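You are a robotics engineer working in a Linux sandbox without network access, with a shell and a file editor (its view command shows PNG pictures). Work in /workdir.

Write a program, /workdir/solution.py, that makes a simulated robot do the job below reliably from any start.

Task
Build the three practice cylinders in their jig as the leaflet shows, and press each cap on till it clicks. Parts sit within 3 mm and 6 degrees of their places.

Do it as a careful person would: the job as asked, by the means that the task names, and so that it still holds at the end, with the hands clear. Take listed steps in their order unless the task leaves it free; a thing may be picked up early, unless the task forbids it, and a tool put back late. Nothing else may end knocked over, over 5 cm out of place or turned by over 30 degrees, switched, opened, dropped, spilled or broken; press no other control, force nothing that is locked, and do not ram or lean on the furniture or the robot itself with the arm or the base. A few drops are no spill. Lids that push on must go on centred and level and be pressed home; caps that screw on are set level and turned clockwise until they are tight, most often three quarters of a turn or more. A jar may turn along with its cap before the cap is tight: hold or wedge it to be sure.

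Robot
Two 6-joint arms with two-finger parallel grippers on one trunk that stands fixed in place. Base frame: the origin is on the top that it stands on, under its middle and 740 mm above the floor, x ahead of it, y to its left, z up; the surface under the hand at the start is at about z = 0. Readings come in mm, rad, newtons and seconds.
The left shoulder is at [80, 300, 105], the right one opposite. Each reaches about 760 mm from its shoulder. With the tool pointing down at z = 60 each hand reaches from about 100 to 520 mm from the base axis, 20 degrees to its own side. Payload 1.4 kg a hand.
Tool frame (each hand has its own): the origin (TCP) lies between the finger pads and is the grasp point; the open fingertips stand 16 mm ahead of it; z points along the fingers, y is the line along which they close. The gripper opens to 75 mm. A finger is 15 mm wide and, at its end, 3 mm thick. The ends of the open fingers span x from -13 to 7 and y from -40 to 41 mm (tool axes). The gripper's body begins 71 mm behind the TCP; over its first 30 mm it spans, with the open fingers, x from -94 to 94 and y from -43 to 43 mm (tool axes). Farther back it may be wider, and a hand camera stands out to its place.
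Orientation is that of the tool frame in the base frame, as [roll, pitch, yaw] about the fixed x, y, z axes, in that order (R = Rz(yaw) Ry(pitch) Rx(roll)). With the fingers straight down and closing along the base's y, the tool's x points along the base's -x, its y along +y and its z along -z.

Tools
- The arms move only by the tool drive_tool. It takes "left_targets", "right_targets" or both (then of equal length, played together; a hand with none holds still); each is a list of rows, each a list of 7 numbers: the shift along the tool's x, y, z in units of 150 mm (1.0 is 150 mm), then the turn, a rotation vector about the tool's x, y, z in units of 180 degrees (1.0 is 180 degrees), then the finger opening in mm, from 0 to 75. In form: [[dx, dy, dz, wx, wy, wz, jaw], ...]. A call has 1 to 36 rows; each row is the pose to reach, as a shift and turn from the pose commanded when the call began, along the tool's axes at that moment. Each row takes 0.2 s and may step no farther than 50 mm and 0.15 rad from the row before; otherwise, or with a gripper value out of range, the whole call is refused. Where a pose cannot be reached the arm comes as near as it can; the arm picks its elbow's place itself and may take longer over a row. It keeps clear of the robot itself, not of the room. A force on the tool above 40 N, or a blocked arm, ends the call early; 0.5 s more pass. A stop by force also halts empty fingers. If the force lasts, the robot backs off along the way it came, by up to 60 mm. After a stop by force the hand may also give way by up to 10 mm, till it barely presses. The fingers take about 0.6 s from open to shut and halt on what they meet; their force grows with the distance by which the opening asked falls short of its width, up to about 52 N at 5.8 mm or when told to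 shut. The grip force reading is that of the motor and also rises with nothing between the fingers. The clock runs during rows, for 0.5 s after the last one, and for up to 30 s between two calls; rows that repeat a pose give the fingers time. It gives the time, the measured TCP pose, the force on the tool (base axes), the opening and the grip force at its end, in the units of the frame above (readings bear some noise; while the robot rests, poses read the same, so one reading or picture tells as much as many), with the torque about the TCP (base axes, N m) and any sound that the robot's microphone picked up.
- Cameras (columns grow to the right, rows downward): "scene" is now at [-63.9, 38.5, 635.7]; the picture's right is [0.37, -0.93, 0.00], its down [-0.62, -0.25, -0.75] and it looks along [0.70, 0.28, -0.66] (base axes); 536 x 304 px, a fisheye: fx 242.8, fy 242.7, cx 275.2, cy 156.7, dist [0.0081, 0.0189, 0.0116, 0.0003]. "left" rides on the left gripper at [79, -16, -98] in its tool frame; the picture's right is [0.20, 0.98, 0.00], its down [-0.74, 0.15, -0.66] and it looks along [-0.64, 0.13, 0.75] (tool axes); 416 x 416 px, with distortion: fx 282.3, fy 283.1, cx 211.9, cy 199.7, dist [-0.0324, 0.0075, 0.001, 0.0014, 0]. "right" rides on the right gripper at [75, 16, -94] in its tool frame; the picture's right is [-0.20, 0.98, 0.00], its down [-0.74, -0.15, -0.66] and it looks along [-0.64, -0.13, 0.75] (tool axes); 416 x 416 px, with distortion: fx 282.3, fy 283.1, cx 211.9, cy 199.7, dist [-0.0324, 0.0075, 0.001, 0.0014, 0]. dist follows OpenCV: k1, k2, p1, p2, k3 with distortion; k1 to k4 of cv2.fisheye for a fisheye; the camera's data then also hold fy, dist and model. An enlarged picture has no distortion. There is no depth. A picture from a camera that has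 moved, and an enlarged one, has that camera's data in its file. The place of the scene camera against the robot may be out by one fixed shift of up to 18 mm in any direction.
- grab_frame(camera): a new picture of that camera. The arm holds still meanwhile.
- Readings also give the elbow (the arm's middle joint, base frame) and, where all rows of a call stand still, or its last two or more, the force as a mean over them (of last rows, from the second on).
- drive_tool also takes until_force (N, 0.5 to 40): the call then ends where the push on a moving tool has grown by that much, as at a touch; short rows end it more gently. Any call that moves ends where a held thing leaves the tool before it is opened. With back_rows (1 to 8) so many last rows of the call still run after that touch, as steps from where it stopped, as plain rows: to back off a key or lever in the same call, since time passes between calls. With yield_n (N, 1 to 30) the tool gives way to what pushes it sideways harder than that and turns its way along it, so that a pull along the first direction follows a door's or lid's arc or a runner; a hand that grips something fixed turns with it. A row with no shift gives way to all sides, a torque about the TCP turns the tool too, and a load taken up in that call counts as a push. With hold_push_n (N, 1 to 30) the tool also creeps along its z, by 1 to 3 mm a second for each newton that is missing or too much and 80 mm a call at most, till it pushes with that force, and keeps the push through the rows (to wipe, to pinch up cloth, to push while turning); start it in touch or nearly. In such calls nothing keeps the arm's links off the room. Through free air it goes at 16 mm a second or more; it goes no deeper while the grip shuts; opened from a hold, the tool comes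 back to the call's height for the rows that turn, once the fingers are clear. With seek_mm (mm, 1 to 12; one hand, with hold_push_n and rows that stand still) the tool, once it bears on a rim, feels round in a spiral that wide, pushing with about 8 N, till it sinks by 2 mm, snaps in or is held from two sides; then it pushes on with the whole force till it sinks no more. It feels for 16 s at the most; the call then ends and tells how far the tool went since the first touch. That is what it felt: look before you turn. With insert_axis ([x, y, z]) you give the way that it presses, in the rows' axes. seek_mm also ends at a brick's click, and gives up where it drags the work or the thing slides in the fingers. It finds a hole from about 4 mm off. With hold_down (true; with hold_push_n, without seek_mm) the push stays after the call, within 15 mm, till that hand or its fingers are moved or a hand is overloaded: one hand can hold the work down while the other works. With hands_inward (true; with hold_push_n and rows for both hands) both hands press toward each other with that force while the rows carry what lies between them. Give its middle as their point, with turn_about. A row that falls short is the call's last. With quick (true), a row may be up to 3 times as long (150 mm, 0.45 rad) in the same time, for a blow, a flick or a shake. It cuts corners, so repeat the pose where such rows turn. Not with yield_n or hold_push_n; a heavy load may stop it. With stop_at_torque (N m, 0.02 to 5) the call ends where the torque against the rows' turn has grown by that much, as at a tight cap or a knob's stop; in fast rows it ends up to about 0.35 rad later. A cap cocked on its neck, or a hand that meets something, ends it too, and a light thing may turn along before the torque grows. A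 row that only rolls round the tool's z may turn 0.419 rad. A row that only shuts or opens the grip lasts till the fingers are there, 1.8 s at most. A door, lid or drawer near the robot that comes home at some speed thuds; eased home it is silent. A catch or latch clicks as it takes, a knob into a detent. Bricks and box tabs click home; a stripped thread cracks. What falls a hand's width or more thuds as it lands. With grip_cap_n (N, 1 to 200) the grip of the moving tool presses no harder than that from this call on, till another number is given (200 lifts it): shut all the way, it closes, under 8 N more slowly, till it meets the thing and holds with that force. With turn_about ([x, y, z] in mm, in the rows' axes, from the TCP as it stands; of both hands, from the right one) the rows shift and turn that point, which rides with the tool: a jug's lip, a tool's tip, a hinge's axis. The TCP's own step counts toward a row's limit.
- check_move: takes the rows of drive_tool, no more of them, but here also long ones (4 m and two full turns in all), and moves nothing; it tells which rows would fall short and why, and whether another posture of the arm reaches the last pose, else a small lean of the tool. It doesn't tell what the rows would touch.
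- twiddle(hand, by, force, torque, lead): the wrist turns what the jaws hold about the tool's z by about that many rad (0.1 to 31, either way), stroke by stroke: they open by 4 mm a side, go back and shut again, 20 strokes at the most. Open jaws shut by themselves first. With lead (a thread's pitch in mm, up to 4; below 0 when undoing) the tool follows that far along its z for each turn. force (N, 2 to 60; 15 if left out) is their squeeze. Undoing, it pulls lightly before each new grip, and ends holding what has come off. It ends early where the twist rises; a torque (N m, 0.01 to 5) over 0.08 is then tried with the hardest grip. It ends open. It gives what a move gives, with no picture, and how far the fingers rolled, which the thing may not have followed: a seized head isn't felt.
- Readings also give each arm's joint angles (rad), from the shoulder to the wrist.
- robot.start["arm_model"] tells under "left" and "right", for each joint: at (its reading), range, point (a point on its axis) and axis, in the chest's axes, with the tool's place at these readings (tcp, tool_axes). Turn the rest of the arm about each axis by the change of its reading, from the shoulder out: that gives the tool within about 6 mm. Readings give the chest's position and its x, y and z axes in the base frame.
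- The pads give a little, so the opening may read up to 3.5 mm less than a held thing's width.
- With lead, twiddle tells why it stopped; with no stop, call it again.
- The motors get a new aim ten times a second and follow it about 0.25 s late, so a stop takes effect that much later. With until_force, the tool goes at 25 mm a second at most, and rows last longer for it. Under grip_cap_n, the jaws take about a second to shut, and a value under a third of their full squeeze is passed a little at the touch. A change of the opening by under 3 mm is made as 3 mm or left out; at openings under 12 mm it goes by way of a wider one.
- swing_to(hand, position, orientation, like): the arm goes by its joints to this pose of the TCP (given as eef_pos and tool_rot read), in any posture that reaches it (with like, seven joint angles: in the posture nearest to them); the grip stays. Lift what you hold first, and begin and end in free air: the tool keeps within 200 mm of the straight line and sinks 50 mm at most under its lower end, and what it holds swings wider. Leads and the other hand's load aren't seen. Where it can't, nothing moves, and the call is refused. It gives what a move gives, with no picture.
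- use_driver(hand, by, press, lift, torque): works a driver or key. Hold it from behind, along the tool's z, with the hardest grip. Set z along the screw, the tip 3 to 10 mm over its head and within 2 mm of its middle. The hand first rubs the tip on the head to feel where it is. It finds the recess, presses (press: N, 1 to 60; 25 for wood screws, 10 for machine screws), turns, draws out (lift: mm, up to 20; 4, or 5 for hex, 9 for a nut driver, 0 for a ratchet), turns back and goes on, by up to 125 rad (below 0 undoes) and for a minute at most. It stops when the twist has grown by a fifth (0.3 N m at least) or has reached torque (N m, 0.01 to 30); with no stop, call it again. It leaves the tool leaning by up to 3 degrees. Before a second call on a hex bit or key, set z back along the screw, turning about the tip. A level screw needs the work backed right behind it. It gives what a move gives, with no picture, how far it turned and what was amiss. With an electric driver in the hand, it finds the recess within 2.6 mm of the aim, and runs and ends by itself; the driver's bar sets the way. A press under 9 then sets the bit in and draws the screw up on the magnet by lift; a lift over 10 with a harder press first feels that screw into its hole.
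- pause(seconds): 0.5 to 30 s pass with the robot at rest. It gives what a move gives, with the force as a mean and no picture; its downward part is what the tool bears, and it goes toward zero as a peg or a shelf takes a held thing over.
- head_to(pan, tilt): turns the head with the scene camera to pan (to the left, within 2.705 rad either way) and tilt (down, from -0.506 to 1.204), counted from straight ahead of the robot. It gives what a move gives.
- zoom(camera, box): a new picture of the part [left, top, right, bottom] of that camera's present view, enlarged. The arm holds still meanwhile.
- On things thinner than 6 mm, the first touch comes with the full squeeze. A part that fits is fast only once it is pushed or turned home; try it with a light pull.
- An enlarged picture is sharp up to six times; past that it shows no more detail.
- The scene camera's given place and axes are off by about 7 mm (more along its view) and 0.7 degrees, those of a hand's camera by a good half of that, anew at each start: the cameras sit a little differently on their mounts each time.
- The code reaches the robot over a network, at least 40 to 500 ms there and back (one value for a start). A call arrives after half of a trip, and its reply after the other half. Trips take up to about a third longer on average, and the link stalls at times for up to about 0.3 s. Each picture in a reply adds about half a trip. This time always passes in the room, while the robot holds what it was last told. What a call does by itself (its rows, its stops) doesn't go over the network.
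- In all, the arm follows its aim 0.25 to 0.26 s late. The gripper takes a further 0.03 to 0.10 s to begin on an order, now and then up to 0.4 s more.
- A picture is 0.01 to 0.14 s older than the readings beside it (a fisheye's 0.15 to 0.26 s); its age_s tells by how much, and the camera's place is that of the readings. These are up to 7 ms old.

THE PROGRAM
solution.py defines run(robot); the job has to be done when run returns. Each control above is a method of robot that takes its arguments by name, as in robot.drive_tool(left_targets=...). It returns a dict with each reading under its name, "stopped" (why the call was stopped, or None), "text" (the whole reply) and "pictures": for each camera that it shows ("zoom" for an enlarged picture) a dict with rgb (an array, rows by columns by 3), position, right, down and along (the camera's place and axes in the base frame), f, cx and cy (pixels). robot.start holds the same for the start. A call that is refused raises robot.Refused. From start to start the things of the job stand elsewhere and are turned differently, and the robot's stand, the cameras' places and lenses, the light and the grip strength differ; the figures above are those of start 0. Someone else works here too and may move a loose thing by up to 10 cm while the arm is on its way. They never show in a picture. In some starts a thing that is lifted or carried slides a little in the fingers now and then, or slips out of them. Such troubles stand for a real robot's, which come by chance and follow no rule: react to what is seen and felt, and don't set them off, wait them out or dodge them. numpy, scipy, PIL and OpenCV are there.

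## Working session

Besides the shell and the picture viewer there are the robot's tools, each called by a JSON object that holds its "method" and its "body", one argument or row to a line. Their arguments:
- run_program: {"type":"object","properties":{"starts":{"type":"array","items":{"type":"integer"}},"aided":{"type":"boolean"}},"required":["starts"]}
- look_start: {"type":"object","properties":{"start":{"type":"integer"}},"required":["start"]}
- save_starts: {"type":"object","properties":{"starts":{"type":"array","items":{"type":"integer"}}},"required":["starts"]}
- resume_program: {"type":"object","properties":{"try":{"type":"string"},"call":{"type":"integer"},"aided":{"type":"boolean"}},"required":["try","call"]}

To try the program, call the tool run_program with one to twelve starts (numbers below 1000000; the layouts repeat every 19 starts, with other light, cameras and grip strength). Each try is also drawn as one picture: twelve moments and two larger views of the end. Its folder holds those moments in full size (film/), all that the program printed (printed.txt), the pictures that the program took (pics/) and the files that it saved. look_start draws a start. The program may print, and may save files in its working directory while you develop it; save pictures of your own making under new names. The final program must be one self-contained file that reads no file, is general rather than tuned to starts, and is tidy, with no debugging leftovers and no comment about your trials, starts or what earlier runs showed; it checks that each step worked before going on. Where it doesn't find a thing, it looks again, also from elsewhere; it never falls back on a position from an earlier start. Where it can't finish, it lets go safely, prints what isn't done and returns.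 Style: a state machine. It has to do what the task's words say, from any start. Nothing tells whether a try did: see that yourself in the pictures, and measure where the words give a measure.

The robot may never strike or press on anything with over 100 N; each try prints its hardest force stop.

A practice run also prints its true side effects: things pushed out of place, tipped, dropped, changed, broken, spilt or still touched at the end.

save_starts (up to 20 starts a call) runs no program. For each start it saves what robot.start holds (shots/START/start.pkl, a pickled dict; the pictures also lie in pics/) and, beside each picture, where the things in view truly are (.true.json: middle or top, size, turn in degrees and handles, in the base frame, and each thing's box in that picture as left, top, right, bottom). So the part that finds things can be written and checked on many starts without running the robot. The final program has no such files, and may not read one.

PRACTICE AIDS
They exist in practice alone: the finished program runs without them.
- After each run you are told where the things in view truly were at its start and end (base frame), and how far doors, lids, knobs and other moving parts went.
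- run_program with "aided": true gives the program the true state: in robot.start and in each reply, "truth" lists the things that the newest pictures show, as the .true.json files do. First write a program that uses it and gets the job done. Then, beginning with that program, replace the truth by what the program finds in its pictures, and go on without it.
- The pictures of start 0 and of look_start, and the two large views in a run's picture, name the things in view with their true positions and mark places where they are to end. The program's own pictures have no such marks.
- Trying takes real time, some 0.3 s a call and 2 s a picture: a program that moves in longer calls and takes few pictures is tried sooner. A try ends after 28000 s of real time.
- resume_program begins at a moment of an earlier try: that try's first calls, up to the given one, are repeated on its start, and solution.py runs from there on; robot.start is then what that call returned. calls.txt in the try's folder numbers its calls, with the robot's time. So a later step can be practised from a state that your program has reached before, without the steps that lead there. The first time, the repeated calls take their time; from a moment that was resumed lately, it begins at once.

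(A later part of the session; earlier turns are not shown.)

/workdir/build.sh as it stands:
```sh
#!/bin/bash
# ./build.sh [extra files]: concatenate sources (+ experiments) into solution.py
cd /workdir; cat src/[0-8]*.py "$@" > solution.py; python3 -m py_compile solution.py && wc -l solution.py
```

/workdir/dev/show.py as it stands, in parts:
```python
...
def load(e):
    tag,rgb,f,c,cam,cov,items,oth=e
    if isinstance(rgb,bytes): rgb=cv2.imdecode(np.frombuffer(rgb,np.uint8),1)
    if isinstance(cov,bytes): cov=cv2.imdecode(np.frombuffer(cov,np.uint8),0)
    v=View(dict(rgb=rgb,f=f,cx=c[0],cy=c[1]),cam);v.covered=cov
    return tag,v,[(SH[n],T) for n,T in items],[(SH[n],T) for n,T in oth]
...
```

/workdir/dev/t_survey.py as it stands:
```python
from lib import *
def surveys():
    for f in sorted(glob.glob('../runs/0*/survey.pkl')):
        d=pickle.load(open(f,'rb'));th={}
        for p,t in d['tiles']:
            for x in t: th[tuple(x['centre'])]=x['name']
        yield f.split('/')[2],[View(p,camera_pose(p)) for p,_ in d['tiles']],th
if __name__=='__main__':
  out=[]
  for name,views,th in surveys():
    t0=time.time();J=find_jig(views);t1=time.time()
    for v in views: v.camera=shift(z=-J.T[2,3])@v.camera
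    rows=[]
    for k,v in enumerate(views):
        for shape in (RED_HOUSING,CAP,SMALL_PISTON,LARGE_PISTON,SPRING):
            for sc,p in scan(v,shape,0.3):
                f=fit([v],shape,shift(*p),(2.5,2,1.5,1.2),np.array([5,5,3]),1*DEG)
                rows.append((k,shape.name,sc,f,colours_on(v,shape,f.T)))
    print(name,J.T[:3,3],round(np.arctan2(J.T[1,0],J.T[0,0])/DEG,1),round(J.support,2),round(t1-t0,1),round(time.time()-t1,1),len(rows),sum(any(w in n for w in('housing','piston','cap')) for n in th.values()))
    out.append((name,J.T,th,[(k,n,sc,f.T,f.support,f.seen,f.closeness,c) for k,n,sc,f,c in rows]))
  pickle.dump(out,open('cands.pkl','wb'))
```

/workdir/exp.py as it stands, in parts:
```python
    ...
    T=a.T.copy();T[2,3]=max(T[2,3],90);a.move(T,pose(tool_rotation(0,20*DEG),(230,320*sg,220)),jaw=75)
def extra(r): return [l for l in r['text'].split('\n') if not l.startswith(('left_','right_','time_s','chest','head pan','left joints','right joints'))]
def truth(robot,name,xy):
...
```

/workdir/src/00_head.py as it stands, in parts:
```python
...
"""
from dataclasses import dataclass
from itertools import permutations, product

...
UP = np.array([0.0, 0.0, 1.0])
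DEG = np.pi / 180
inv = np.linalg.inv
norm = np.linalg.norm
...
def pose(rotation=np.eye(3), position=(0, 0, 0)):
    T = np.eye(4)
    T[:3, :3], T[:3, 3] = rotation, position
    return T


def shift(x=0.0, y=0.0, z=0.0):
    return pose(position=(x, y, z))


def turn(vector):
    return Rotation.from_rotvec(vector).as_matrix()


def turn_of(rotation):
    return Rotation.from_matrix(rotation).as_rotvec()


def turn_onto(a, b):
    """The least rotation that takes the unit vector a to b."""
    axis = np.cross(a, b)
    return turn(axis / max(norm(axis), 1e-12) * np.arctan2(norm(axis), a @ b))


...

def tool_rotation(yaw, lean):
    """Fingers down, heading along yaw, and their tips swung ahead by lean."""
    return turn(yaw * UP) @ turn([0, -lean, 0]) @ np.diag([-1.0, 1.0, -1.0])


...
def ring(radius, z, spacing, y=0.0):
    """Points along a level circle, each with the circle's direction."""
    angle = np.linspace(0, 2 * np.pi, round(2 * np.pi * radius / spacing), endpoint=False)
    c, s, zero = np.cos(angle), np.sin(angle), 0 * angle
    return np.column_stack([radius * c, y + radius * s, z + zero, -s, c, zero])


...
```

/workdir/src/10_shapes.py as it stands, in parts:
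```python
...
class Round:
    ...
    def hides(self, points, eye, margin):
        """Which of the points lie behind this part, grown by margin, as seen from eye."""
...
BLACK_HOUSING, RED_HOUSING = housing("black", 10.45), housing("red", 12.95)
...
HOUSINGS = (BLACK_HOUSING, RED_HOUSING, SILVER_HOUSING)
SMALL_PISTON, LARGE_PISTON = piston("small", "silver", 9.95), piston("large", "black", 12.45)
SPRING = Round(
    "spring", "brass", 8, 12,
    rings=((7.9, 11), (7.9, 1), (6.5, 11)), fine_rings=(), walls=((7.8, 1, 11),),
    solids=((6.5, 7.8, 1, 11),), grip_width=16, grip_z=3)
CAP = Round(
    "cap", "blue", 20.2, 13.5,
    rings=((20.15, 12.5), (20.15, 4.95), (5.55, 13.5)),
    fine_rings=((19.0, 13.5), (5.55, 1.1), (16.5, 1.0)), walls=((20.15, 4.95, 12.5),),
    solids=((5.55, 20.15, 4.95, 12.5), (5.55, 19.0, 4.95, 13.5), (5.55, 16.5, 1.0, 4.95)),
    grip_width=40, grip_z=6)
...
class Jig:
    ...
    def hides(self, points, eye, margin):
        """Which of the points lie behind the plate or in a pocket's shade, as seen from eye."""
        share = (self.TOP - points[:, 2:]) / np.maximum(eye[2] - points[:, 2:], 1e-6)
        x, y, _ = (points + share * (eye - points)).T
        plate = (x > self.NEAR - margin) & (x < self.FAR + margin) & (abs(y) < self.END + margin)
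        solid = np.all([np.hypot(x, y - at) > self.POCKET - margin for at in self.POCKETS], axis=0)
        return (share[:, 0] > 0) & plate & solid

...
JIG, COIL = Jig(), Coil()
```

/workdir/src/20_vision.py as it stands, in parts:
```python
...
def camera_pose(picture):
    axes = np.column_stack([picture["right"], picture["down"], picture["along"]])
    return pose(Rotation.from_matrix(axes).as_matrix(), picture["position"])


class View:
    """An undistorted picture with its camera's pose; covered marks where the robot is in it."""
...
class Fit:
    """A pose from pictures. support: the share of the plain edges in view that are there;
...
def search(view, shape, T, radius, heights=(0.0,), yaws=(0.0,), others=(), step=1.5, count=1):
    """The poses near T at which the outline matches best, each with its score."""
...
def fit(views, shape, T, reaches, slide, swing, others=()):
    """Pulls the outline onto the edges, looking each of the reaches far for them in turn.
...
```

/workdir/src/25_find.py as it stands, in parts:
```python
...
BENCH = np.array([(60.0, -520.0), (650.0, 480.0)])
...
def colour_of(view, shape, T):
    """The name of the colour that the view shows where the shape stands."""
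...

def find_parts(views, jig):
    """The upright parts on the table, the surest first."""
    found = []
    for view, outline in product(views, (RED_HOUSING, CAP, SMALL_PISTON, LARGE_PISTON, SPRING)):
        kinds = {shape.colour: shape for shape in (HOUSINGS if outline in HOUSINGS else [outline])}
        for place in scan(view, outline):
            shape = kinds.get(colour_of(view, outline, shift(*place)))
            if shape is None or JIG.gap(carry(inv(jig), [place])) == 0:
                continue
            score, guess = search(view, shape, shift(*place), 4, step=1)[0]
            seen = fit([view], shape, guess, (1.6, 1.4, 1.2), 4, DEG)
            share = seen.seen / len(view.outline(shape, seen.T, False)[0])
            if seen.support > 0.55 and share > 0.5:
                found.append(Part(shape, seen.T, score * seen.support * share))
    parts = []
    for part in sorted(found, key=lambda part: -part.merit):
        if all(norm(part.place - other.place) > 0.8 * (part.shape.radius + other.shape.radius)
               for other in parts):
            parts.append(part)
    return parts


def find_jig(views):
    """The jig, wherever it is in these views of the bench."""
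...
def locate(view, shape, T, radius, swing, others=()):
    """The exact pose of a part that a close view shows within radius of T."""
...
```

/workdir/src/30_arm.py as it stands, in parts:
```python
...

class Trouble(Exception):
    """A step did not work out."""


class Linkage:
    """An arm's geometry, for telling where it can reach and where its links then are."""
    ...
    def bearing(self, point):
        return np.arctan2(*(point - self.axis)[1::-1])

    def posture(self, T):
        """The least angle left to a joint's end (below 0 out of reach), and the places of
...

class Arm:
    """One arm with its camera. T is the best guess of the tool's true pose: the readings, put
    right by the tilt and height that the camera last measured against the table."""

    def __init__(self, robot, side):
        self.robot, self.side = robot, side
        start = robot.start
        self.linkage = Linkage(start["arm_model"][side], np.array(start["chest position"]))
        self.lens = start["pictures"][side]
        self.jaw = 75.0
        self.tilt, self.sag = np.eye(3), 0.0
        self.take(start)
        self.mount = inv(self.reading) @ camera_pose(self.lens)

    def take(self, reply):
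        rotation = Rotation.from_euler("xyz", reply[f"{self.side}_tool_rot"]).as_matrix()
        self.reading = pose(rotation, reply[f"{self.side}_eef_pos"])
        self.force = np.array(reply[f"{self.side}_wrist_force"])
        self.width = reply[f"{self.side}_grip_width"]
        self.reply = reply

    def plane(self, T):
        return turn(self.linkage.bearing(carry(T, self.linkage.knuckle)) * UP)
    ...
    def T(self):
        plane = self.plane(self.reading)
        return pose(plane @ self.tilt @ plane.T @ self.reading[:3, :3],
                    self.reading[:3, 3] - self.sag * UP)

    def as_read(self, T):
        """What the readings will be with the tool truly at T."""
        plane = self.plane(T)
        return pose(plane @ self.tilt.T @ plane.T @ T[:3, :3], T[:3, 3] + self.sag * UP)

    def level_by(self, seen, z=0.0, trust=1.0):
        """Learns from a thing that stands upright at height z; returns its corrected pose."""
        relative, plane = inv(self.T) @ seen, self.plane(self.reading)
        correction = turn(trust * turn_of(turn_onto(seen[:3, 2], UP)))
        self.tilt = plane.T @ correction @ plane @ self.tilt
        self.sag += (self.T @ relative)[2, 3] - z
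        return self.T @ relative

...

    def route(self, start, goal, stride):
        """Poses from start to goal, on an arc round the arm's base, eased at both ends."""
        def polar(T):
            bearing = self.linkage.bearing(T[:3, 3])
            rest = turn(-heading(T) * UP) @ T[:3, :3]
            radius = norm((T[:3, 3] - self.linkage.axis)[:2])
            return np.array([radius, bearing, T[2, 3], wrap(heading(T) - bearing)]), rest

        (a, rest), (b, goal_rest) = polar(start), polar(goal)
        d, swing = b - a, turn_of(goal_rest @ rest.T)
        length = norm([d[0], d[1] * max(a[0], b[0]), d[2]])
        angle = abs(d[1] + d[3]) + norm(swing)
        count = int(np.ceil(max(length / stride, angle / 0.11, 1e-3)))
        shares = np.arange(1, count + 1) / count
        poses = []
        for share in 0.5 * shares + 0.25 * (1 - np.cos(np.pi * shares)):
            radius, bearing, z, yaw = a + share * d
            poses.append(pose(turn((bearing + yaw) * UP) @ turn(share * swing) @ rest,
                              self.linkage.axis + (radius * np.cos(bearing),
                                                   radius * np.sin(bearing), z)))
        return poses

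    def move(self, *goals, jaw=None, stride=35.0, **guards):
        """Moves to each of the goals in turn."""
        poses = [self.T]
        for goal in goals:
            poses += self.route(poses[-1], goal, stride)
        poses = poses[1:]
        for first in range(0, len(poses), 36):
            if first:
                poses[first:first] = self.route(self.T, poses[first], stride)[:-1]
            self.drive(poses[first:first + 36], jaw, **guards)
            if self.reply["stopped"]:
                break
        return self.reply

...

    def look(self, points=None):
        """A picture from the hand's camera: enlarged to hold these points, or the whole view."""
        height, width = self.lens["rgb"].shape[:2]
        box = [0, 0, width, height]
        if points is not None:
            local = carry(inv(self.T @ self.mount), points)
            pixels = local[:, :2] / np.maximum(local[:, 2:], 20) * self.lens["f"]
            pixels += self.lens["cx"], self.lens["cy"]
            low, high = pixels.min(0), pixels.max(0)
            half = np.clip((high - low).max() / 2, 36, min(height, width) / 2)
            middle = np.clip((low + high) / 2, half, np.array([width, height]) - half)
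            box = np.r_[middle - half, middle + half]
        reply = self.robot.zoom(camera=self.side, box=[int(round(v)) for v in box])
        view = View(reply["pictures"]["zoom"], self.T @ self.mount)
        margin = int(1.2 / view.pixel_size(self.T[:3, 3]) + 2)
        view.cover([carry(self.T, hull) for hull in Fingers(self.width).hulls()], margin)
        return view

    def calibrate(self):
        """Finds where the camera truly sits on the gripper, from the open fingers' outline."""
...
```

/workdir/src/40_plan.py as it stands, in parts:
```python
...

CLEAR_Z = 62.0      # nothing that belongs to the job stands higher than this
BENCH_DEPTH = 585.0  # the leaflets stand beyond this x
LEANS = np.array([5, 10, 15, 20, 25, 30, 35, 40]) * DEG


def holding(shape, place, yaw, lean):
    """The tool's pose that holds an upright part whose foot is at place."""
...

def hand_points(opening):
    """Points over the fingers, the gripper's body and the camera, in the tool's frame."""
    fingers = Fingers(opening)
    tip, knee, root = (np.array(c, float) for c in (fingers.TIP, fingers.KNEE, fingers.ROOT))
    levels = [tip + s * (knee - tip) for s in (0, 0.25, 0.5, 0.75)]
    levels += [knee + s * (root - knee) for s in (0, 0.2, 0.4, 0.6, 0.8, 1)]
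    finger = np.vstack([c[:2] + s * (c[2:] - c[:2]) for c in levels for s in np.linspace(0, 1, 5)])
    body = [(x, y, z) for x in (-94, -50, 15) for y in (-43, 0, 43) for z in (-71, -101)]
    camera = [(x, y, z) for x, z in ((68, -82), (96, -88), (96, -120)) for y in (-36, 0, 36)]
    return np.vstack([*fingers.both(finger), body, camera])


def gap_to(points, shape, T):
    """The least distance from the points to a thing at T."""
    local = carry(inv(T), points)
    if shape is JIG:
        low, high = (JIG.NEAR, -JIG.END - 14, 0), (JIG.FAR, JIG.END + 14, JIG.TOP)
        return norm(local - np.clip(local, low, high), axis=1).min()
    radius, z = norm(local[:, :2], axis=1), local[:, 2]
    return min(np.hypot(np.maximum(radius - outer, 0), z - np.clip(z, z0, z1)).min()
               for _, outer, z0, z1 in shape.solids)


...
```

```bash
cd /workdir; python3 - <<'E'
s=open('src/30_arm.py').read()
a=s.index('class Arm:');b=s.index('    def take(self')
s=s[:a]+'''class Arm:
    """One arm with its camera. T is the best guess of the tool's true pose: the readings, put
    right by the error that the camera last measured against a thing on the bench."""

    def __init__(self, robot, side):
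        self.robot, self.side = robot, side
        start = robot.start
        self.linkage = Linkage(start["arm_model"][side], np.array(start["chest position"]))
        self.lens = start["pictures"][side]
        self.jaw, self.parked = 75.0, False
        self.tilt, self.offset = np.eye(3), np.zeros(3)
        self.take(start)
        self.mount = inv(self.reading) @ camera_pose(self.lens)

'''+s[b:]
s=s.replace("self.reading[:3, 3] - self.sag * UP)","self.reading[:3, 3] - self.offset)").replace("T[:3, 3] + self.sag * UP)","T[:3, 3] + self.offset)")
a=s.index('    def level_by');b=s.index('    def route')
s=s[:a]+'''    def register(self, seen, known, trust=1.0):
        """Learns the readings' error from a thing that is seen at one pose and is at another."""
        relative, plane = inv(self.T) @ seen, self.plane(self.reading)
        correction = turn(trust * turn_of(known[:3, :3] @ seen[:3, :3].T))
        self.tilt = plane.T @ correction @ plane @ self.tilt
        self.offset += (self.T @ relative)[:3, 3] - known[:3, 3]

    def rows(self, poses):
        back = inv(self.reading)
        steps = [back @ self.as_read(T) for T in poses]
        return {f"{self.side}_targets": [
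            [*map(float, S[:3, 3] / 150), *map(float, turn_of(S[:3, :3]) / np.pi), self.jaw]
            for S in steps]}

    def drive(self, poses, jaw=None, **guards):
        """Moves through the poses, one row each; tells whether it got to the last one."""
        self.jaw = self.jaw if jaw is None else float(np.clip(jaw, 0, 75))
        self.parked = False
        self.take(self.robot.drive_tool(**self.rows(poses), **guards))
        return not self.reply["stopped"]

    def heard(self, *sounds):
        lines = [text for text in self.reply["text"].splitlines() if text.startswith("heard")]
        return any(sound in text for sound, text in product(sounds, lines))

'''+s[b:]
a=s.index('    def move(');b=s.index('    def look(')
s=s[:a]+'''    def move(self, *goals, jaw=None, stride=35.0):
        """Moves through free air to each of the goals in turn."""
        poses = [self.T]
        for goal in goals:
            poses += self.route(poses[-1], goal, stride)
        for first in range(1, len(poses), 30):
            lead = self.route(self.T, poses[first], stride)[:-1] if first > 1 else []
            if not self.drive(lead + poses[first:first + 30], jaw):
                raise Trouble(f"the {self.side} arm stopped: {self.reply['stopped']}")
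        if norm(self.T[:3, 3] - goals[-1][:3, 3]) > 20:
            raise Trouble(f"the {self.side} arm fell short")

    def lower(self, goal, stride, force):
        """Goes straight to goal, unless it meets a push of that force; tells whether it did."""
        start = self.T
        way, swing = goal[:3, 3] - start[:3, 3], turn_of(goal[:3, :3] @ start[:3, :3].T)
        count = int(np.clip(np.ceil(norm(way) / stride), 1 + norm(swing) / 0.1, 35))
        return self.drive([pose(turn(share * swing) @ start[:3, :3], start[:3, 3] + share * way)
                           for share in np.arange(1, count + 1) / count], until_force=force)

    def raised(self, z):
        """The present pose, lifted so that the TCP is at least at this height."""
        return shift(z=max(z - self.T[2, 3], 0)) @ self.T

    def grip(self, opening):
        self.drive([self.T], opening)

    def park(self):
        """Goes up and aside, out of the way of the other arm and of the scene camera."""
        if not self.parked:
            side = np.sign(self.linkage.axis[1])
            rest = pose(tool_rotation(side * 15 * DEG, 50 * DEG), (280, side * 360, 330))
            self.move(self.raised(TRAVEL_Z), rest)
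            self.parked = True

'''+s[b:]
s=s.replace('''class Trouble(Exception):''','''TRAVEL_Z = 85.0     # at this height of the TCP the fingers pass over everything on the bench


class Trouble(Exception):''')
open('src/30_arm.py','w').write(s)

s=open('src/40_plan.py').read()
a=s.index('def gap_to')
s=s[:a]+'''def robot_gap(arm, points, links):
    """How far the hand stays from the head's pole, the arms' bases and its own upper arm."""
    upper_arm = links[0] + np.linspace(-0.4, 1, 12)[:, None] * (links[1] - links[0])
    other_base = arm.linkage.axis * (1, -1, 1)
    return min(norm(points[:, None] - upper_arm, axis=2).min() - 50,
               norm(points[:, :2], axis=1).min() - 55, norm(links[2:, :2], axis=1).min() - 90,
               norm((points - other_base)[:, :2], axis=1).min() - 70)


def pose_cost(arm, T, shape, place, opening, things):
    """What speaks against working on a part at place with the tool at T; inf if it can't."""
    room, links = arm.linkage.posture(arm.as_read(T))
    room = min(room, arm.linkage.posture(arm.as_read(shift(z=CLEAR_Z - place[2]) @ T))[0])
    if room < 0.04:
        return np.inf
    points = carry(T, hand_points(opening))
    own = robot_gap(arm, points, links)
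    near = [(other, inv(P)) for other, P in things if norm(P[:2, 3] - place[:2]) < 260]
    gap = min([other.gap(carry(back, points)) for other, back in near] + [points[-9:, 2].min()])
    if own < 0 or gap < 1.0:
        return np.inf
    eye = carry(shift(z=15) @ T, arm.mount[:3, 3])
    marks = place + ring(shape.radius, shape.height / 2, 6)[:, :3]
    hidden = np.zeros(len(marks), bool)
    for other, back in near:
        if other is not JIG:
            hidden |= other.hides(carry(back, marks), carry(back, eye), 1.0)
    return (30 * max(0.16 - room, 0) + 0.15 * max(30 - own, 0) + 0.15 * max(9 - gap, 0) ** 2
            + 0.06 * max(points[:, 0].max() - BENCH_DEPTH, 0) + 8 * hidden.mean())


def best_yaw(arm, shape, place, lean, opening, things, facing, weight):
    """The least cost of working at place with this lean, and the heading that has it."""
    return min((pose_cost(arm, holding(shape, place, yaw, lean), shape, place, opening, things)
                + weight * (yaw - facing) ** 2, yaw)
               for yaw in facing + np.arange(-11, 13) * 15 * DEG)


def table_ways(arm, shape, place, things):
    """For each lean, the cost and the heading of taking a part from the table or leaving it."""
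    return np.array([best_yaw(arm, shape, place, lean, shape.grip_width + PICK_MARGIN, things,
                              arm.linkage.bearing(place), 0.5) for lean in LEANS])


def jig_ways(arm, shape, place, things, facing):
    """The same for putting it into the jig, whose labels are best seen when facing it."""
    return np.array([best_yaw(arm, shape, place, lean, shape.grip_width + PUT_MARGIN, things,
                              facing, 2.0) if lean < 28 * DEG else (np.inf, 0) for lean in LEANS])


@dataclass
class Grasp:
    """One way for an arm to take a part from one place to another."""
    arm: Arm
    lean: float
    pick_yaw: float
    put_yaw: float
    cost: float


def best_grasp(pick_ways, put_ways):
    """The best arm and lean, from the ways that each arm has at the two places."""
    return min((Grasp(arm, lean, pick[1], put[1], pick[0] + put[0] + 12 * (lean - 8 * DEG) ** 2)
                for arm in pick_ways
                for lean, pick, put in zip(LEANS, pick_ways[arm], put_ways[arm])),
               key=lambda grasp: grasp.cost)


'''
s=s.replace('''CLEAR_Z = 62.0      # nothing that belongs to the job stands higher than this
BENCH_DEPTH = 585.0  # the leaflets stand beyond this x
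''','''CLEAR_Z = 62.0          # nothing that belongs to the job stands higher than this
BENCH_DEPTH = 560.0     # leaflets may stand beyond this x
PICK_MARGIN, PUT_MARGIN = 18.0, 8.0     # how much wider than a part the fingers open
''')
s=s.replace("def hand_points(opening):","@cache\ndef hand_points(opening):")
open('src/40_plan.py','w').write(s)
s=open('src/00_head.py').read()
s=s.replace("from itertools","from functools import cache\nfrom itertools")
s=s.replace('''def tool_rotation(''','''def upright(T, place):
    """The pose T, stood up straight at place."""
    return pose(turn_onto(T[:3, 2], UP) @ T[:3, :3], place)


def tool_rotation(''')
open('src/00_head.py','w').write(s)
E
cat > src/50_job.py <<'E'
# ---------------------------------------------------------------- the job

@dataclass(frozen=True)
class Step:
    """One part's way into the jig, by the heights of its foot over the table."""
    shape: Round
    slot: int
    rim: float      # where it meets what it goes into or over
    low: float      # how far down the fingers take it
    seat: float     # where it ends

    def __str__(self):
        return f"{self.shape.name} of the {HOUSINGS[self.slot].colour} cylinder"

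    def at(self, z):
        return shift(0, JIG.POCKETS[self.slot], z)


LEAFLET = (
    [Step(shape, slot, rim=12, low=6, seat=6) for slot, shape in enumerate(HOUSINGS)],
    [Step(shape, slot, rim=27, low=9, seat=9)
     for slot, shape in enumerate((SMALL_PISTON, LARGE_PISTON, LARGE_PISTON))],
    [Step(SPRING, slot, rim=47, low=30, seat=15) for slot in range(3)],
    [Step(CAP, slot, rim=47, low=28.5, seat=27.2) for slot in range(3)])


def around(shape, T, margin):
    """Points that a picture has to hold to show the part with that margin."""
    reach = shape.radius + margin
    return carry(T, np.vstack([ring(reach, z, reach)[:, :3] for z in (0, shape.height)]))


class Job:
    """The state machine. Each state is a method that returns the next state."""
    TRIES_PER_STEP = 6

    def __init__(self, robot):
        self.robot = robot
        self.arms = [Arm(robot, side) for side in ("left", "right")]
        self.done, self.given_up = [], []
        self.troubles = Counter()
        self.jig, self.camera_drop, self.surveys = None, 0.0, 0
        self.loose, self.mirages, self.lookouts = [], [], []
        self.step = self.part = self.plan = self.spot = self.held = None

    def run(self):
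        state = self.prepare
        while state:
            try:
                state = state()
            except (Trouble, self.robot.Refused) as trouble:
                print(f"Trouble in '{state.__name__}': {trouble}")
                self.troubles[self.step] += 1
                state = self.recover if sum(self.troubles.values()) < 30 else None
        for step in sum(LEAFLET, []):
            if step not in self.done:
                print(f"Not done: {step}")

    # ------------------------------------------------------------ what is known

    @property
    def arm(self):
        return self.plan.arm

    def open_steps(self):
        """What is left of the first of the leaflet's steps that is not through."""
        dead = {step.slot for step in self.given_up}
        left = ([step for step in steps if step not in self.done and step.slot not in dead]
                for steps in LEAFLET)
        return next((steps for steps in left if steps), [])

    def stock(self, shape):
        """The surest sightings of loose parts of this shape, no more than there can be."""
        count = sum(step.shape is shape and step not in self.done for step in sum(LEAFLET, []))
        return [part for part in self.loose if part.shape is shape][:count]

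    def built(self, without_slot=None):
        return [(step.shape, self.jig @ step.at(step.seat)) for step in self.done
                if step.slot != without_slot]

    def things(self, without=None, without_slot=None):
        """What the hand has to keep clear of."""
        shapes = {part.shape for part in self.loose}
        parts = [part for shape in shapes for part in self.stock(shape) if part is not without]
        return ([(JIG, self.jig)] + self.built(without_slot)
                + [(part.shape, shift(*part.place)) for part in parts])

    def note(self, parts):
        """Adds sightings, but none that were disproved or are known already."""
        self.loose += [part for part in parts if not any(
            other.shape is part.shape and norm(other.place - part.place) < 1.9 * part.shape.radius
            for other in self.loose + self.mirages)]
        self.loose.sort(key=lambda part: -part.merit * (1 if part.place[0] < 535 else 0.75))

    def free_spots(self):
        """Free places on the table between the arms."""
        things = [(shape, inv(T)) for shape, T in self.things(self.part)]
        grid = [np.array([x, y, 0.0])
                for x, y in product(range(190, 471, 20), range(-160, 161, 20))]
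        room = [min(shape.gap(carry(back, [spot])) for shape, back in things) for spot in grid]
        spots = []
        for k in np.argsort([0.1 * norm(spot - (300, 0, 0)) - min(gap, 70)
                             for spot, gap in zip(grid, room)]):
            if room[k] > 36 and all(norm(grid[k] - spot) > 70 for spot in spots):
                spots.append(grid[k])
        return spots[:8]

    # ------------------------------------------------------------ looking round

    def prepare(self):
        for arm in self.arms:
            if not arm.calibrate():
                arm.park()
                arm.calibrate()
        return self.survey

    def bench_views(self):
        """Enlarged pictures of the whole bench from the scene camera."""
        self.robot.head_to(pan=(0.0, 0.12, -0.12)[self.surveys % 3], tilt=1.05)
        picture = self.robot.grab_frame(camera="scene")["pictures"]["scene"]
        rim = list(product(np.linspace(*BENCH[:, 0], 3), np.linspace(*BENCH[:, 1], 3), [0, 38]))
        local = carry(inv(camera_pose(picture)), rim)
        aside = norm(local[:, :2], axis=1, keepdims=True)
        pixels = local[:, :2] / aside * np.arctan2(aside, local[:, 2:]) * picture["f"]
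        pixels = np.clip(pixels + (picture["cx"], picture["cy"]), 0, picture["rgb"].shape[1::-1])
        overlap, low = 24, pixels.min(0)
        pitch = (pixels.max(0) - low - overlap) / (4, 2)
        views = []
        for tile in product(range(4), range(2)):
            box = np.r_[low + pitch * tile, low + pitch * tile + pitch + overlap]
            zoom = self.robot.zoom(camera="scene", box=[int(v) for v in box])["pictures"]["zoom"]
            views.append(View(zoom, shift(z=-self.camera_drop) @ camera_pose(zoom)))
        return views

    def survey(self):
        for arm in self.arms:
            arm.park()
        views = self.bench_views()
        self.surveys += 1
        if self.jig is None:
            found = find_jig(views)
            if found.support < 0.7:
                raise Trouble("the jig is not to be seen")
            self.jig, self.camera_drop = upright(found.T, found.T[:3, 3] * (1, 1, 0)), found.T[2, 3]
            for view in views:
                view.camera = shift(z=-self.camera_drop) @ view.camera
        self.loose = []
        self.note(find_parts(views, self.jig))
        self.lookouts = [np.array([x, y, 0.0])
                         for x, y in product((200, 330, 460), range(-420, 421, 120))]
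        return self.choose

    def sweep(self):
        """Looks for a missing part with a hand's camera, from one more place."""
        near = self.jig[:3, 3] if self.part is None else self.part.place
        self.lookouts.sort(key=lambda place: -norm(place - near))
        place = self.lookouts.pop()
        arm, idle = self.arms if place[1] > 0 else self.arms[::-1]
        T = holding(SPRING, place + 110 * UP, arm.linkage.bearing(place), 10 * DEG)
        if arm.linkage.posture(T)[0] > 0.05:
            idle.park()
            arm.move(arm.raised(TRAVEL_Z), T, jaw=75)
            self.note(find_parts([arm.look()], self.jig))
        return self.choose

    # ------------------------------------------------------------ planning

    def choose(self):
        """Settles which part goes where next, and by which arm."""
        steps = self.open_steps()
        if not steps:
            return self.finish
        shapes = {step.shape for step in steps}
        parts = [part for shape in shapes for part in self.stock(shape)]
        if not parts:
            self.step = steps[0]
            return self.sweep if self.lookouts else self.give_up
        facing = np.arctan2(self.jig[1, 0], self.jig[0, 0])
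        picks = {part: {arm: table_ways(arm, part.shape, part.place, self.things(part))
                        for arm in self.arms} for part in parts}
        puts = {step: {arm: jig_ways(arm, step.shape, (self.jig @ step.at(step.low))[:3, 3],
                                     self.things(None, step.slot), facing)
                       for arm in self.arms} for step in steps}
        grasps = {(step, part): best_grasp(picks[part], puts[step])
                  for step, part in product(steps, parts) if step.shape is part.shape}

        def cost(pair):
            return min(grasps[pair].cost, RELAY_COST + 5) if pair in grasps else 100

        pairs = min((list(zip(steps, order))
                     for order in permutations(parts + [None] * len(steps), len(steps))),
                    key=lambda pairs: sum(map(cost, pairs)))
        self.step, self.part = min(pairs, key=cost)
        self.plan, self.spot = grasps[self.step, self.part], None
        if self.plan.cost > RELAY_COST:
            self.plan_relay(picks[self.part], puts[self.step])
        if not np.isfinite(self.plan.cost):
            raise Trouble(f"no way to take the {self.part.shape.name}")
        return self.approach

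    def plan_relay(self, pick_ways, put_ways):
        """Takes the way over a free spot on the table if that is the better one."""
        least, things = self.plan.cost - 2, self.things(self.part)
        for spot in self.free_spots():
            ways = {arm: table_ways(arm, self.part.shape, spot, things) for arm in self.arms}
            first, second = best_grasp(pick_ways, ways), best_grasp(ways, put_ways)
            if second.cost < RELAY_COST and first.cost + second.cost < least:
                least, self.plan, self.spot = first.cost + second.cost, first, spot

    # ------------------------------------------------------------ fetching a part

    def over_part(self, tips):
        """The tool's pose for the grasp, lifted till the fingertips are at this height."""
        shape, plan = self.part.shape, self.plan
        return shift(z=tips - shape.grip_z) @ holding(shape, self.part.place, plan.pick_yaw,
                                                      plan.lean)

    def approach(self):
        """Goes over the part, and makes sure that it is there and free to take."""
        arm, part, shape = self.arm, self.part, self.part.shape
        for idle in self.arms:
            if idle is not arm:
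                idle.park()
        stand_off = shift(x=min(BENCH_DEPTH - 45 - part.place[0], 0))
        arm.move(arm.raised(TRAVEL_Z), stand_off @ self.over_part(CLEAR_Z + 8), jaw=75)
        sightings = find_parts([arm.look()], self.jig)
        same = [other for other in sightings if other.shape is shape
                and norm(other.place - part.place) < 36]
        if not same:
            if any(norm(other.place - part.place) < 12 for other in self.missed):
                self.mirages.append(part)
            self.missed.append(part)
            raise Trouble(f"the {shape.name} is not where it was")
        seen = min(same, key=lambda other: norm(other.place - part.place))
        error = seen.T[:3, 3] - part.place
        arm.register(seen.T, upright(seen.T, part.place), 0)
        neighbours = [(other.shape, shift(*-error) @ other.T) for other in sightings
                      if other is not seen and other.merit > 0.4]
        cost, self.plan.pick_yaw = best_yaw(
            arm, shape, part.place, self.plan.lean, shape.grip_width + PICK_MARGIN,
            self.things(part) + neighbours, self.plan.pick_yaw, 2.0)
        if not np.isfinite(cost):
            raise Trouble(f"the {shape.name} is hemmed in")
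        arm.move(self.over_part(CLEAR_Z), jaw=shape.grip_width + PICK_MARGIN)
        return self.grasp

    def grasp(self):
        arm, part, shape = self.arm, self.part, self.part.shape
        for tips, radius in ((CLEAR_Z, 12), (shape.height + 7, 6), (shape.height + 7, 5)):
            if tips < CLEAR_Z:
                arm.move(self.over_part(tips), stride=15)
            view = arm.look(around(shape, shift(*part.place), radius + 5))
            seen = locate(view, shape, shift(*part.place), radius, 3 * DEG, self.things(part))
            if seen.support < 0.5 or colour_of(view, shape, seen.T) != shape.colour:
                raise Trouble(f"the {shape.name} does not show plainly")
            arm.register(seen.T, upright(seen.T, part.place), 0.7)
            if tips < CLEAR_Z and norm((arm.T - self.over_part(tips))[:2, 3]) < 3:
                break
        goal = self.over_part(shape.grip_z)
        for _ in range(3):
            if arm.lower(goal, 5, 8) or arm.T[2, 3] < goal[2, 3] + 2:
                break
        else:
            raise Trouble(f"the fingers do not get down round the {shape.name}")
        self.held = inv(arm.T) @ upright(seen.T, part.place)
        arm.grip(0)
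        self.feel_held()
        return self.carry

    def feel_held(self):
        if abs(self.arm.width - (self.part.shape.grip_width - 1.5)) > 3:
            raise Trouble(f"the {self.part.shape.name} is not between the fingers")

    def measure_held(self):
        """Finds how the part sits in the fingers."""
        arm, shape = self.arm, self.part.shape
        self.feel_held()
        view = arm.look(around(shape, arm.T @ self.held, 10))
        seen = locate(view, shape, arm.T @ self.held, 7, 6 * DEG)
        if seen.support < 0.55:
            raise Trouble(f"the {shape.name} has shifted in the fingers")
        self.held = inv(arm.T) @ seen.T

    def tool_for(self, foot):
        """The tool's pose that has the held part upright with its foot at this point."""
        R = tool_rotation(self.plan.put_yaw, self.plan.lean)
        R = turn_onto(R @ self.held[:3, 2], UP) @ R
        return pose(R, foot - R @ self.held[:3, 3])

    def foot(self):
        return (self.arm.T @ self.held)[:3, 3]

    def carry(self):
        arm = self.arm
        target = (self.jig @ self.step.at(0))[:3, 3] if self.spot is None else self.spot
        arm.move(shift(z=CLEAR_Z - self.foot()[2]) @ arm.T, stride=20)
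        self.feel_held()
        arm.move(self.tool_for(target + CLEAR_Z * UP), stride=25)
        self.measure_held()
        return self.align if self.spot is None else self.set_down

    def set_down(self):
        """Stands the part on the free spot."""
        arm, shape = self.arm, self.part.shape
        arm.move(self.tool_for(self.spot + 16 * UP), stride=15)
        for _ in range(3):
            if arm.lower(self.tool_for(self.spot - 7 * UP), 2, 6) or self.foot()[2] < 6:
                break
        self.part.T, self.held = shift(*self.foot()[:2]), None
        arm.grip(shape.grip_width + PICK_MARGIN)
        arm.move(arm.raised(TRAVEL_Z), stride=15)
        return self.choose

    # ------------------------------------------------------------ putting it in

    def sight_jig(self, radius=0):
        """Takes the arm's bearings from the jig; tells whether the held part sits as it did."""
        arm, view = self.arm, self.arm.look()
        cover = self.things()[1:] if self.held is None else self.things(self.part)[1:] + [
            (self.part.shape, arm.T @ self.held)]
        guess, reaches = self.jig, (4, 3, 2, 1.5, 1, 0.7)
        found = fit([view], JIG, guess, reaches, 15, 6 * DEG, cover) if not radius else Fit(guess)
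        if found.support < 0.75:
            _, guess = search(view, JIG, guess, max(radius, 15), (-6, 0, 6),
                              np.arange(-4, 5, 2) * DEG, cover[-1:], step=3)[0]
            move = guess @ inv(self.jig)
            cover = [(shape, move @ T) for shape, T in cover[:-1]] + cover[-1:]
            found = fit([view], JIG, guess, reaches, 15, 6 * DEG, cover)
        if found.support < 0.65:
            raise Trouble("the jig does not show plainly")
        steady = True
        if self.held is not None:
            shape, expected = self.part.shape, arm.T @ self.held
            seen = fit([view], shape, expected, (2, 1.5, 1, 0.8), 0.7, 1.5 * DEG)
            steady = seen.support > 0.55 and norm((seen.T - expected)[:3, 3]) < 1.2
        arm.register(found.T, self.jig)
        return steady

    def in_slot(self, z):
        return (self.jig @ self.step.at(z))[:3, 3]

    def hover(self, z):
        """Comes to this height over the slot, always by the same last moves, so that the joints'
        friction and play act the same way each time."""
        arm, goal = self.arm, self.tool_for(self.in_slot(z))
        sideways = arm.plane(goal)[:, 1]
        arm.move(shift(*(4 * sideways + 7 * UP)) @ goal, shift(z=7) @ goal, goal, goal, stride=12)

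    def align(self):
        """Brings the part's foot just over the rim that it has to pass."""
        rim = self.step.rim
        self.sight_jig(radius=40)
        if rim < 20:
            self.hover(rim + 18)
            self.sight_jig()
        for _ in range(7):
            self.hover(rim + 4)
            self.feel_held()
            if not self.sight_jig():
                self.arm.move(shift(z=CLEAR_Z - self.foot()[2]) @ self.arm.T, stride=15)
                self.measure_held()
            elif norm((self.foot() - self.in_slot(0))[:2]) < 1.0:
                break
        return self.insert

    def insert(self):
        """Lowers the part gently, and sees how far it has got."""
        arm, step = self.arm, self.step
        for _ in range(4):
            way = (self.in_slot(step.low - 1) - self.foot()) * (0.5, 0.5, 1)
            arm.lower(shift(*way) @ arm.T, 2, 9)
            self.feel_held()
            self.sight_jig()
            if self.foot()[2] < step.low + 1.5:
                return self.press if step.shape is CAP else self.release
            if self.foot()[2] > step.rim - 2.5 and arm.force[2] > 4:
                break
        self.catches += 1
        if self.catches % 4 == 0:
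            raise Trouble(f"the {step.shape.name} does not go in")
        arm.move(shift(z=CLEAR_Z + 4 - self.foot()[2]) @ arm.T, stride=10)
        self.measure_held()
        return self.align

    def press(self):
        """Presses the cap down till it clicks."""
        arm, depth = self.arm, 0.0
        while depth < 24 and arm.force[2] < 33:
            arm.drive([shift(z=-z) @ arm.T for z in (1, 2, 3)])
            depth += 3
            if arm.heard("snap", "click"):
                arm.drive([shift(z=max(depth - 4, 0) * share) @ arm.T for share in (0.5, 1)])
                return self.release
        raise Trouble("the cap does not click")

    def release(self):
        arm = self.arm
        arm.grip(self.step.shape.grip_width + PUT_MARGIN)
        self.held = None
        self.loose.remove(self.part)
        arm.move(arm.raised(arm.T[2, 3] + 12), arm.raised(75), stride=12)
        return self.check

    def check(self):
        """Makes sure that the part sits in its place."""
        arm, step = self.arm, self.step
        arm.grip(75)
        self.sight_jig()
        seat = self.jig @ step.at(step.seat)
        view = arm.look(around(RED_HOUSING, self.jig @ step.at(15), 12))
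        seen = locate(view, step.shape, seat, 2, 3 * DEG, [(JIG, self.jig)] + self.built())
        self.done.append(step)
        print(f"Done: {step}")
        return self.choose

    # ------------------------------------------------------------ trouble and the end

    def recover(self):
        """Frees the hand without harm, and starts again from a fresh look."""
        if self.held is not None and self.arm.width > 4:
            arm = self.arm
            arm.move(shift(z=max(CLEAR_Z - self.foot()[2], 0)) @ arm.T, stride=10)
            self.spot, self.plan.put_yaw = self.part.place, self.plan.pick_yaw
            arm.move(self.tool_for(self.spot + CLEAR_Z * UP), stride=25)
            self.set_down()
        self.held = None
        if self.step and self.troubles[self.step] >= self.TRIES_PER_STEP:
            self.given_up.append(self.step)
        return self.survey

    def give_up(self):
        print(f"No {self.step.shape.name} is to be found")
        self.given_up.append(self.step)
        return self.choose

    def finish(self):
        for arm in self.arms:
            arm.park()
        return None


def run(robot):
    Job(robot).run()
E
sed -i 's/^from dataclasses import dataclass/from collections import Counter\nfrom dataclasses import dataclass/' src/00_head.py
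sed -i 's/^LEANS = /RELAY_COST = 7.0        # a way that costs more is weighed against one by a spot on the table\nLEANS = /' src/40_plan.py
sed -i 's/        self.loose, self.mirages, self.lookouts = \[\], \[\], \[\]/        self.loose, self.missed, self.mirages, self.lookouts = [], [], [], []\n        self.catches = 0/' src/50_job.py
cat > dbg.py <<'E'


# ---- development logging
import pickle,time,traceback
np.set_printoptions(precision=1,suppress=True,linewidth=200)
LOG=[];NOTE=[];JOB=[None]
def note(*a):
    j=JOB[0];NOTE.append(f"[{max(x.reply.get('time_s',0) for x in j.arms):.0f}] "+' '.join(f'{x:.2f}' if isinstance(x,(float,np.floating)) else str(x) for x in a))
def rec(tag,view,items,others=()):
    if not hasattr(view,'idx'):
        view.idx=len(LOG);LOG.append([tag,cv2.imencode('.jpg',view.rgb.astype(np.uint8),[1,97])[1].tobytes(),view.f,view.centre,view.camera,cv2.imencode('.png',view.covered)[1].tobytes(),[],[(s.name,T) for s,T in others]])
    LOG[view.idx][6]+=[(s.name,T) for s,T in items];return view.idx
def _wrap(name):
    f=globals()[name]
    def g(*a,**k):
        r=f(*a,**k);who=traceback.extract_stack(limit=3)[-2].name
        if name=='locate':
            i=rec(who,a[0],[(COIL if a[1] is SPRING else a[1],r.T)],a[5] if len(a)>5 else ());note(' locate',who,f'#{i}',a[1].name,'sup',r.support,'cl',r.closeness,r.seen,'d',r.T[:3,3]-a[2][:3,3],'tilt',r.T[:2,2]/DEG,colour_of(a[0],a[1],r.T))
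        elif name=='find_parts':
            for v in a[0]: i=rec(who,v,[(p.shape,p.T) for p in r])
            note(' parts',who,f'#{i}',[(p.shape.name,*p.place[:2].round().astype(int).tolist(),round(float(p.merit),2)) for p in r][:16])
        elif who=='sight_jig':
            i=rec('jig',a[0][0],[(a[1],r.T)],a[6] if len(a)>6 else ());note('  fit',f'#{i}',a[1].name,'sup',r.support,r.seen,'d',r.T[:3,3]-a[2][:3,3])
        return r
    globals()[name]=g
for _n in ('locate','find_parts','fit'): _wrap(_n)
def _state(name):
    f=getattr(Job,name)
    def g(self,*a,**k):
        if name not in('sight_jig','hover'): note(name.upper())
        try: r=f(self,*a,**k)
        except Exception as e: note('!!',name,repr(e));raise
        if name=='choose' and r.__name__=='approach': p=self.plan;note('=====',self.step,self.part.place[:2],p.arm.side,np.array([p.lean,p.pick_yaw,p.put_yaw])/DEG,'cost',float(p.cost),'spot',self.spot)
        if name=='sight_jig' and self.held is not None: note('  foot',carry(inv(self.jig),self.foot())-(0,JIG.POCKETS[self.step.slot],0),'tilt',(self.arm.T@self.held)[:2,2]/DEG,'F',self.arm.force,'steady',r,'off',self.arm.offset)
        return r
    g.__name__=name;setattr(Job,name,g)
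for _n in [n for n in 'prepare survey sweep choose approach grasp carry set_down align insert press push release check recover give_up finish sight_jig right_part'.split() if hasattr(Job,n)]: _state(_n)
_drive=Arm.drive
def drive(self,poses,jaw=None,**g):
    r=_drive(self,poses,jaw,**g);rp=self.reply
    ex=[l for l in rp['text'].split('\n') if l and not l.startswith(('left_','right_','time_s','chest','head pan','left joints','right joints'))]
    who=[f.name for f in traceback.extract_stack(limit=5)[:-1] if f.name not in('g','run','drive')]
    note('   mv','/'.join(who[-2:]),len(poses),'err',(self.T-poses[-1])[:3,3],'F',self.force,'w',self.width,rp['stopped'] or '',ex or '');return r
Arm.drive=drive
def run(robot):
    JOB[0]=Job(robot);t0=time.process_time()
    try: JOB[0].run()
    finally:
        pickle.dump(LOG,open('log.pkl','wb'));open('notes.txt','w').write('\n'.join(NOTE)+'\n');print('cpu',round(time.process_time()-t0))
E
python3 - <<'E'
s=open('/workdir/src/50_job.py').read()
s=s.replace('''                print(f"Done: {step}")''','')
open('/workdir/src/50_job.py','w').write(s)
E
./build.sh dbg.py
cd dev; cat > t_plan.py <<'E'
from t_survey import *
class R:
    class Refused(Exception): pass
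for name,views,th in list(surveys())[3:]:
    R.start=pickle.load(open(f'../shots/{int(name[-2:])%19}/start.pkl','rb'));job=Job(R)
    J=find_jig(views)
    for v in views: v.camera=shift(z=-J.T[2,3])@v.camera
    job.jig=upright(J.T,J.T[:3,3]*(1,1,0));job.note(find_parts(views,job.jig));o=[];t0=time.time()
    while True:
        try: st=job.choose()
        except Trouble as e: o.append(f'TROUBLE {e} {job.part.place}');job.done.append(job.step);job.loose.remove(job.part);continue
        if st!=job.approach: break
        p=job.plan
        if job.spot is not None or p.cost>4 or p.lean>.4: o.append(f"{job.part.shape.name}{job.part.place[:2].round()} {p.arm.side[0]} {np.round(np.array([p.lean,p.pick_yaw,p.put_yaw])/DEG)} c{p.cost:.1f} {'' if job.spot is None else 'RELAY'}")
        if job.spot is not None: job.part.T=shift(*job.spot)
        else: job.done.append(job.step);job.loose.remove(job.part)
    print(name[-2:],round(time.time()-t0),'s |',' | '.join(o))
E
python3 t_plan.py
```

```text
1398 solution.py
Still running in the background as job /tmp/bash_jobs.1000/6fd71b4bb51d (pid 2582).
```

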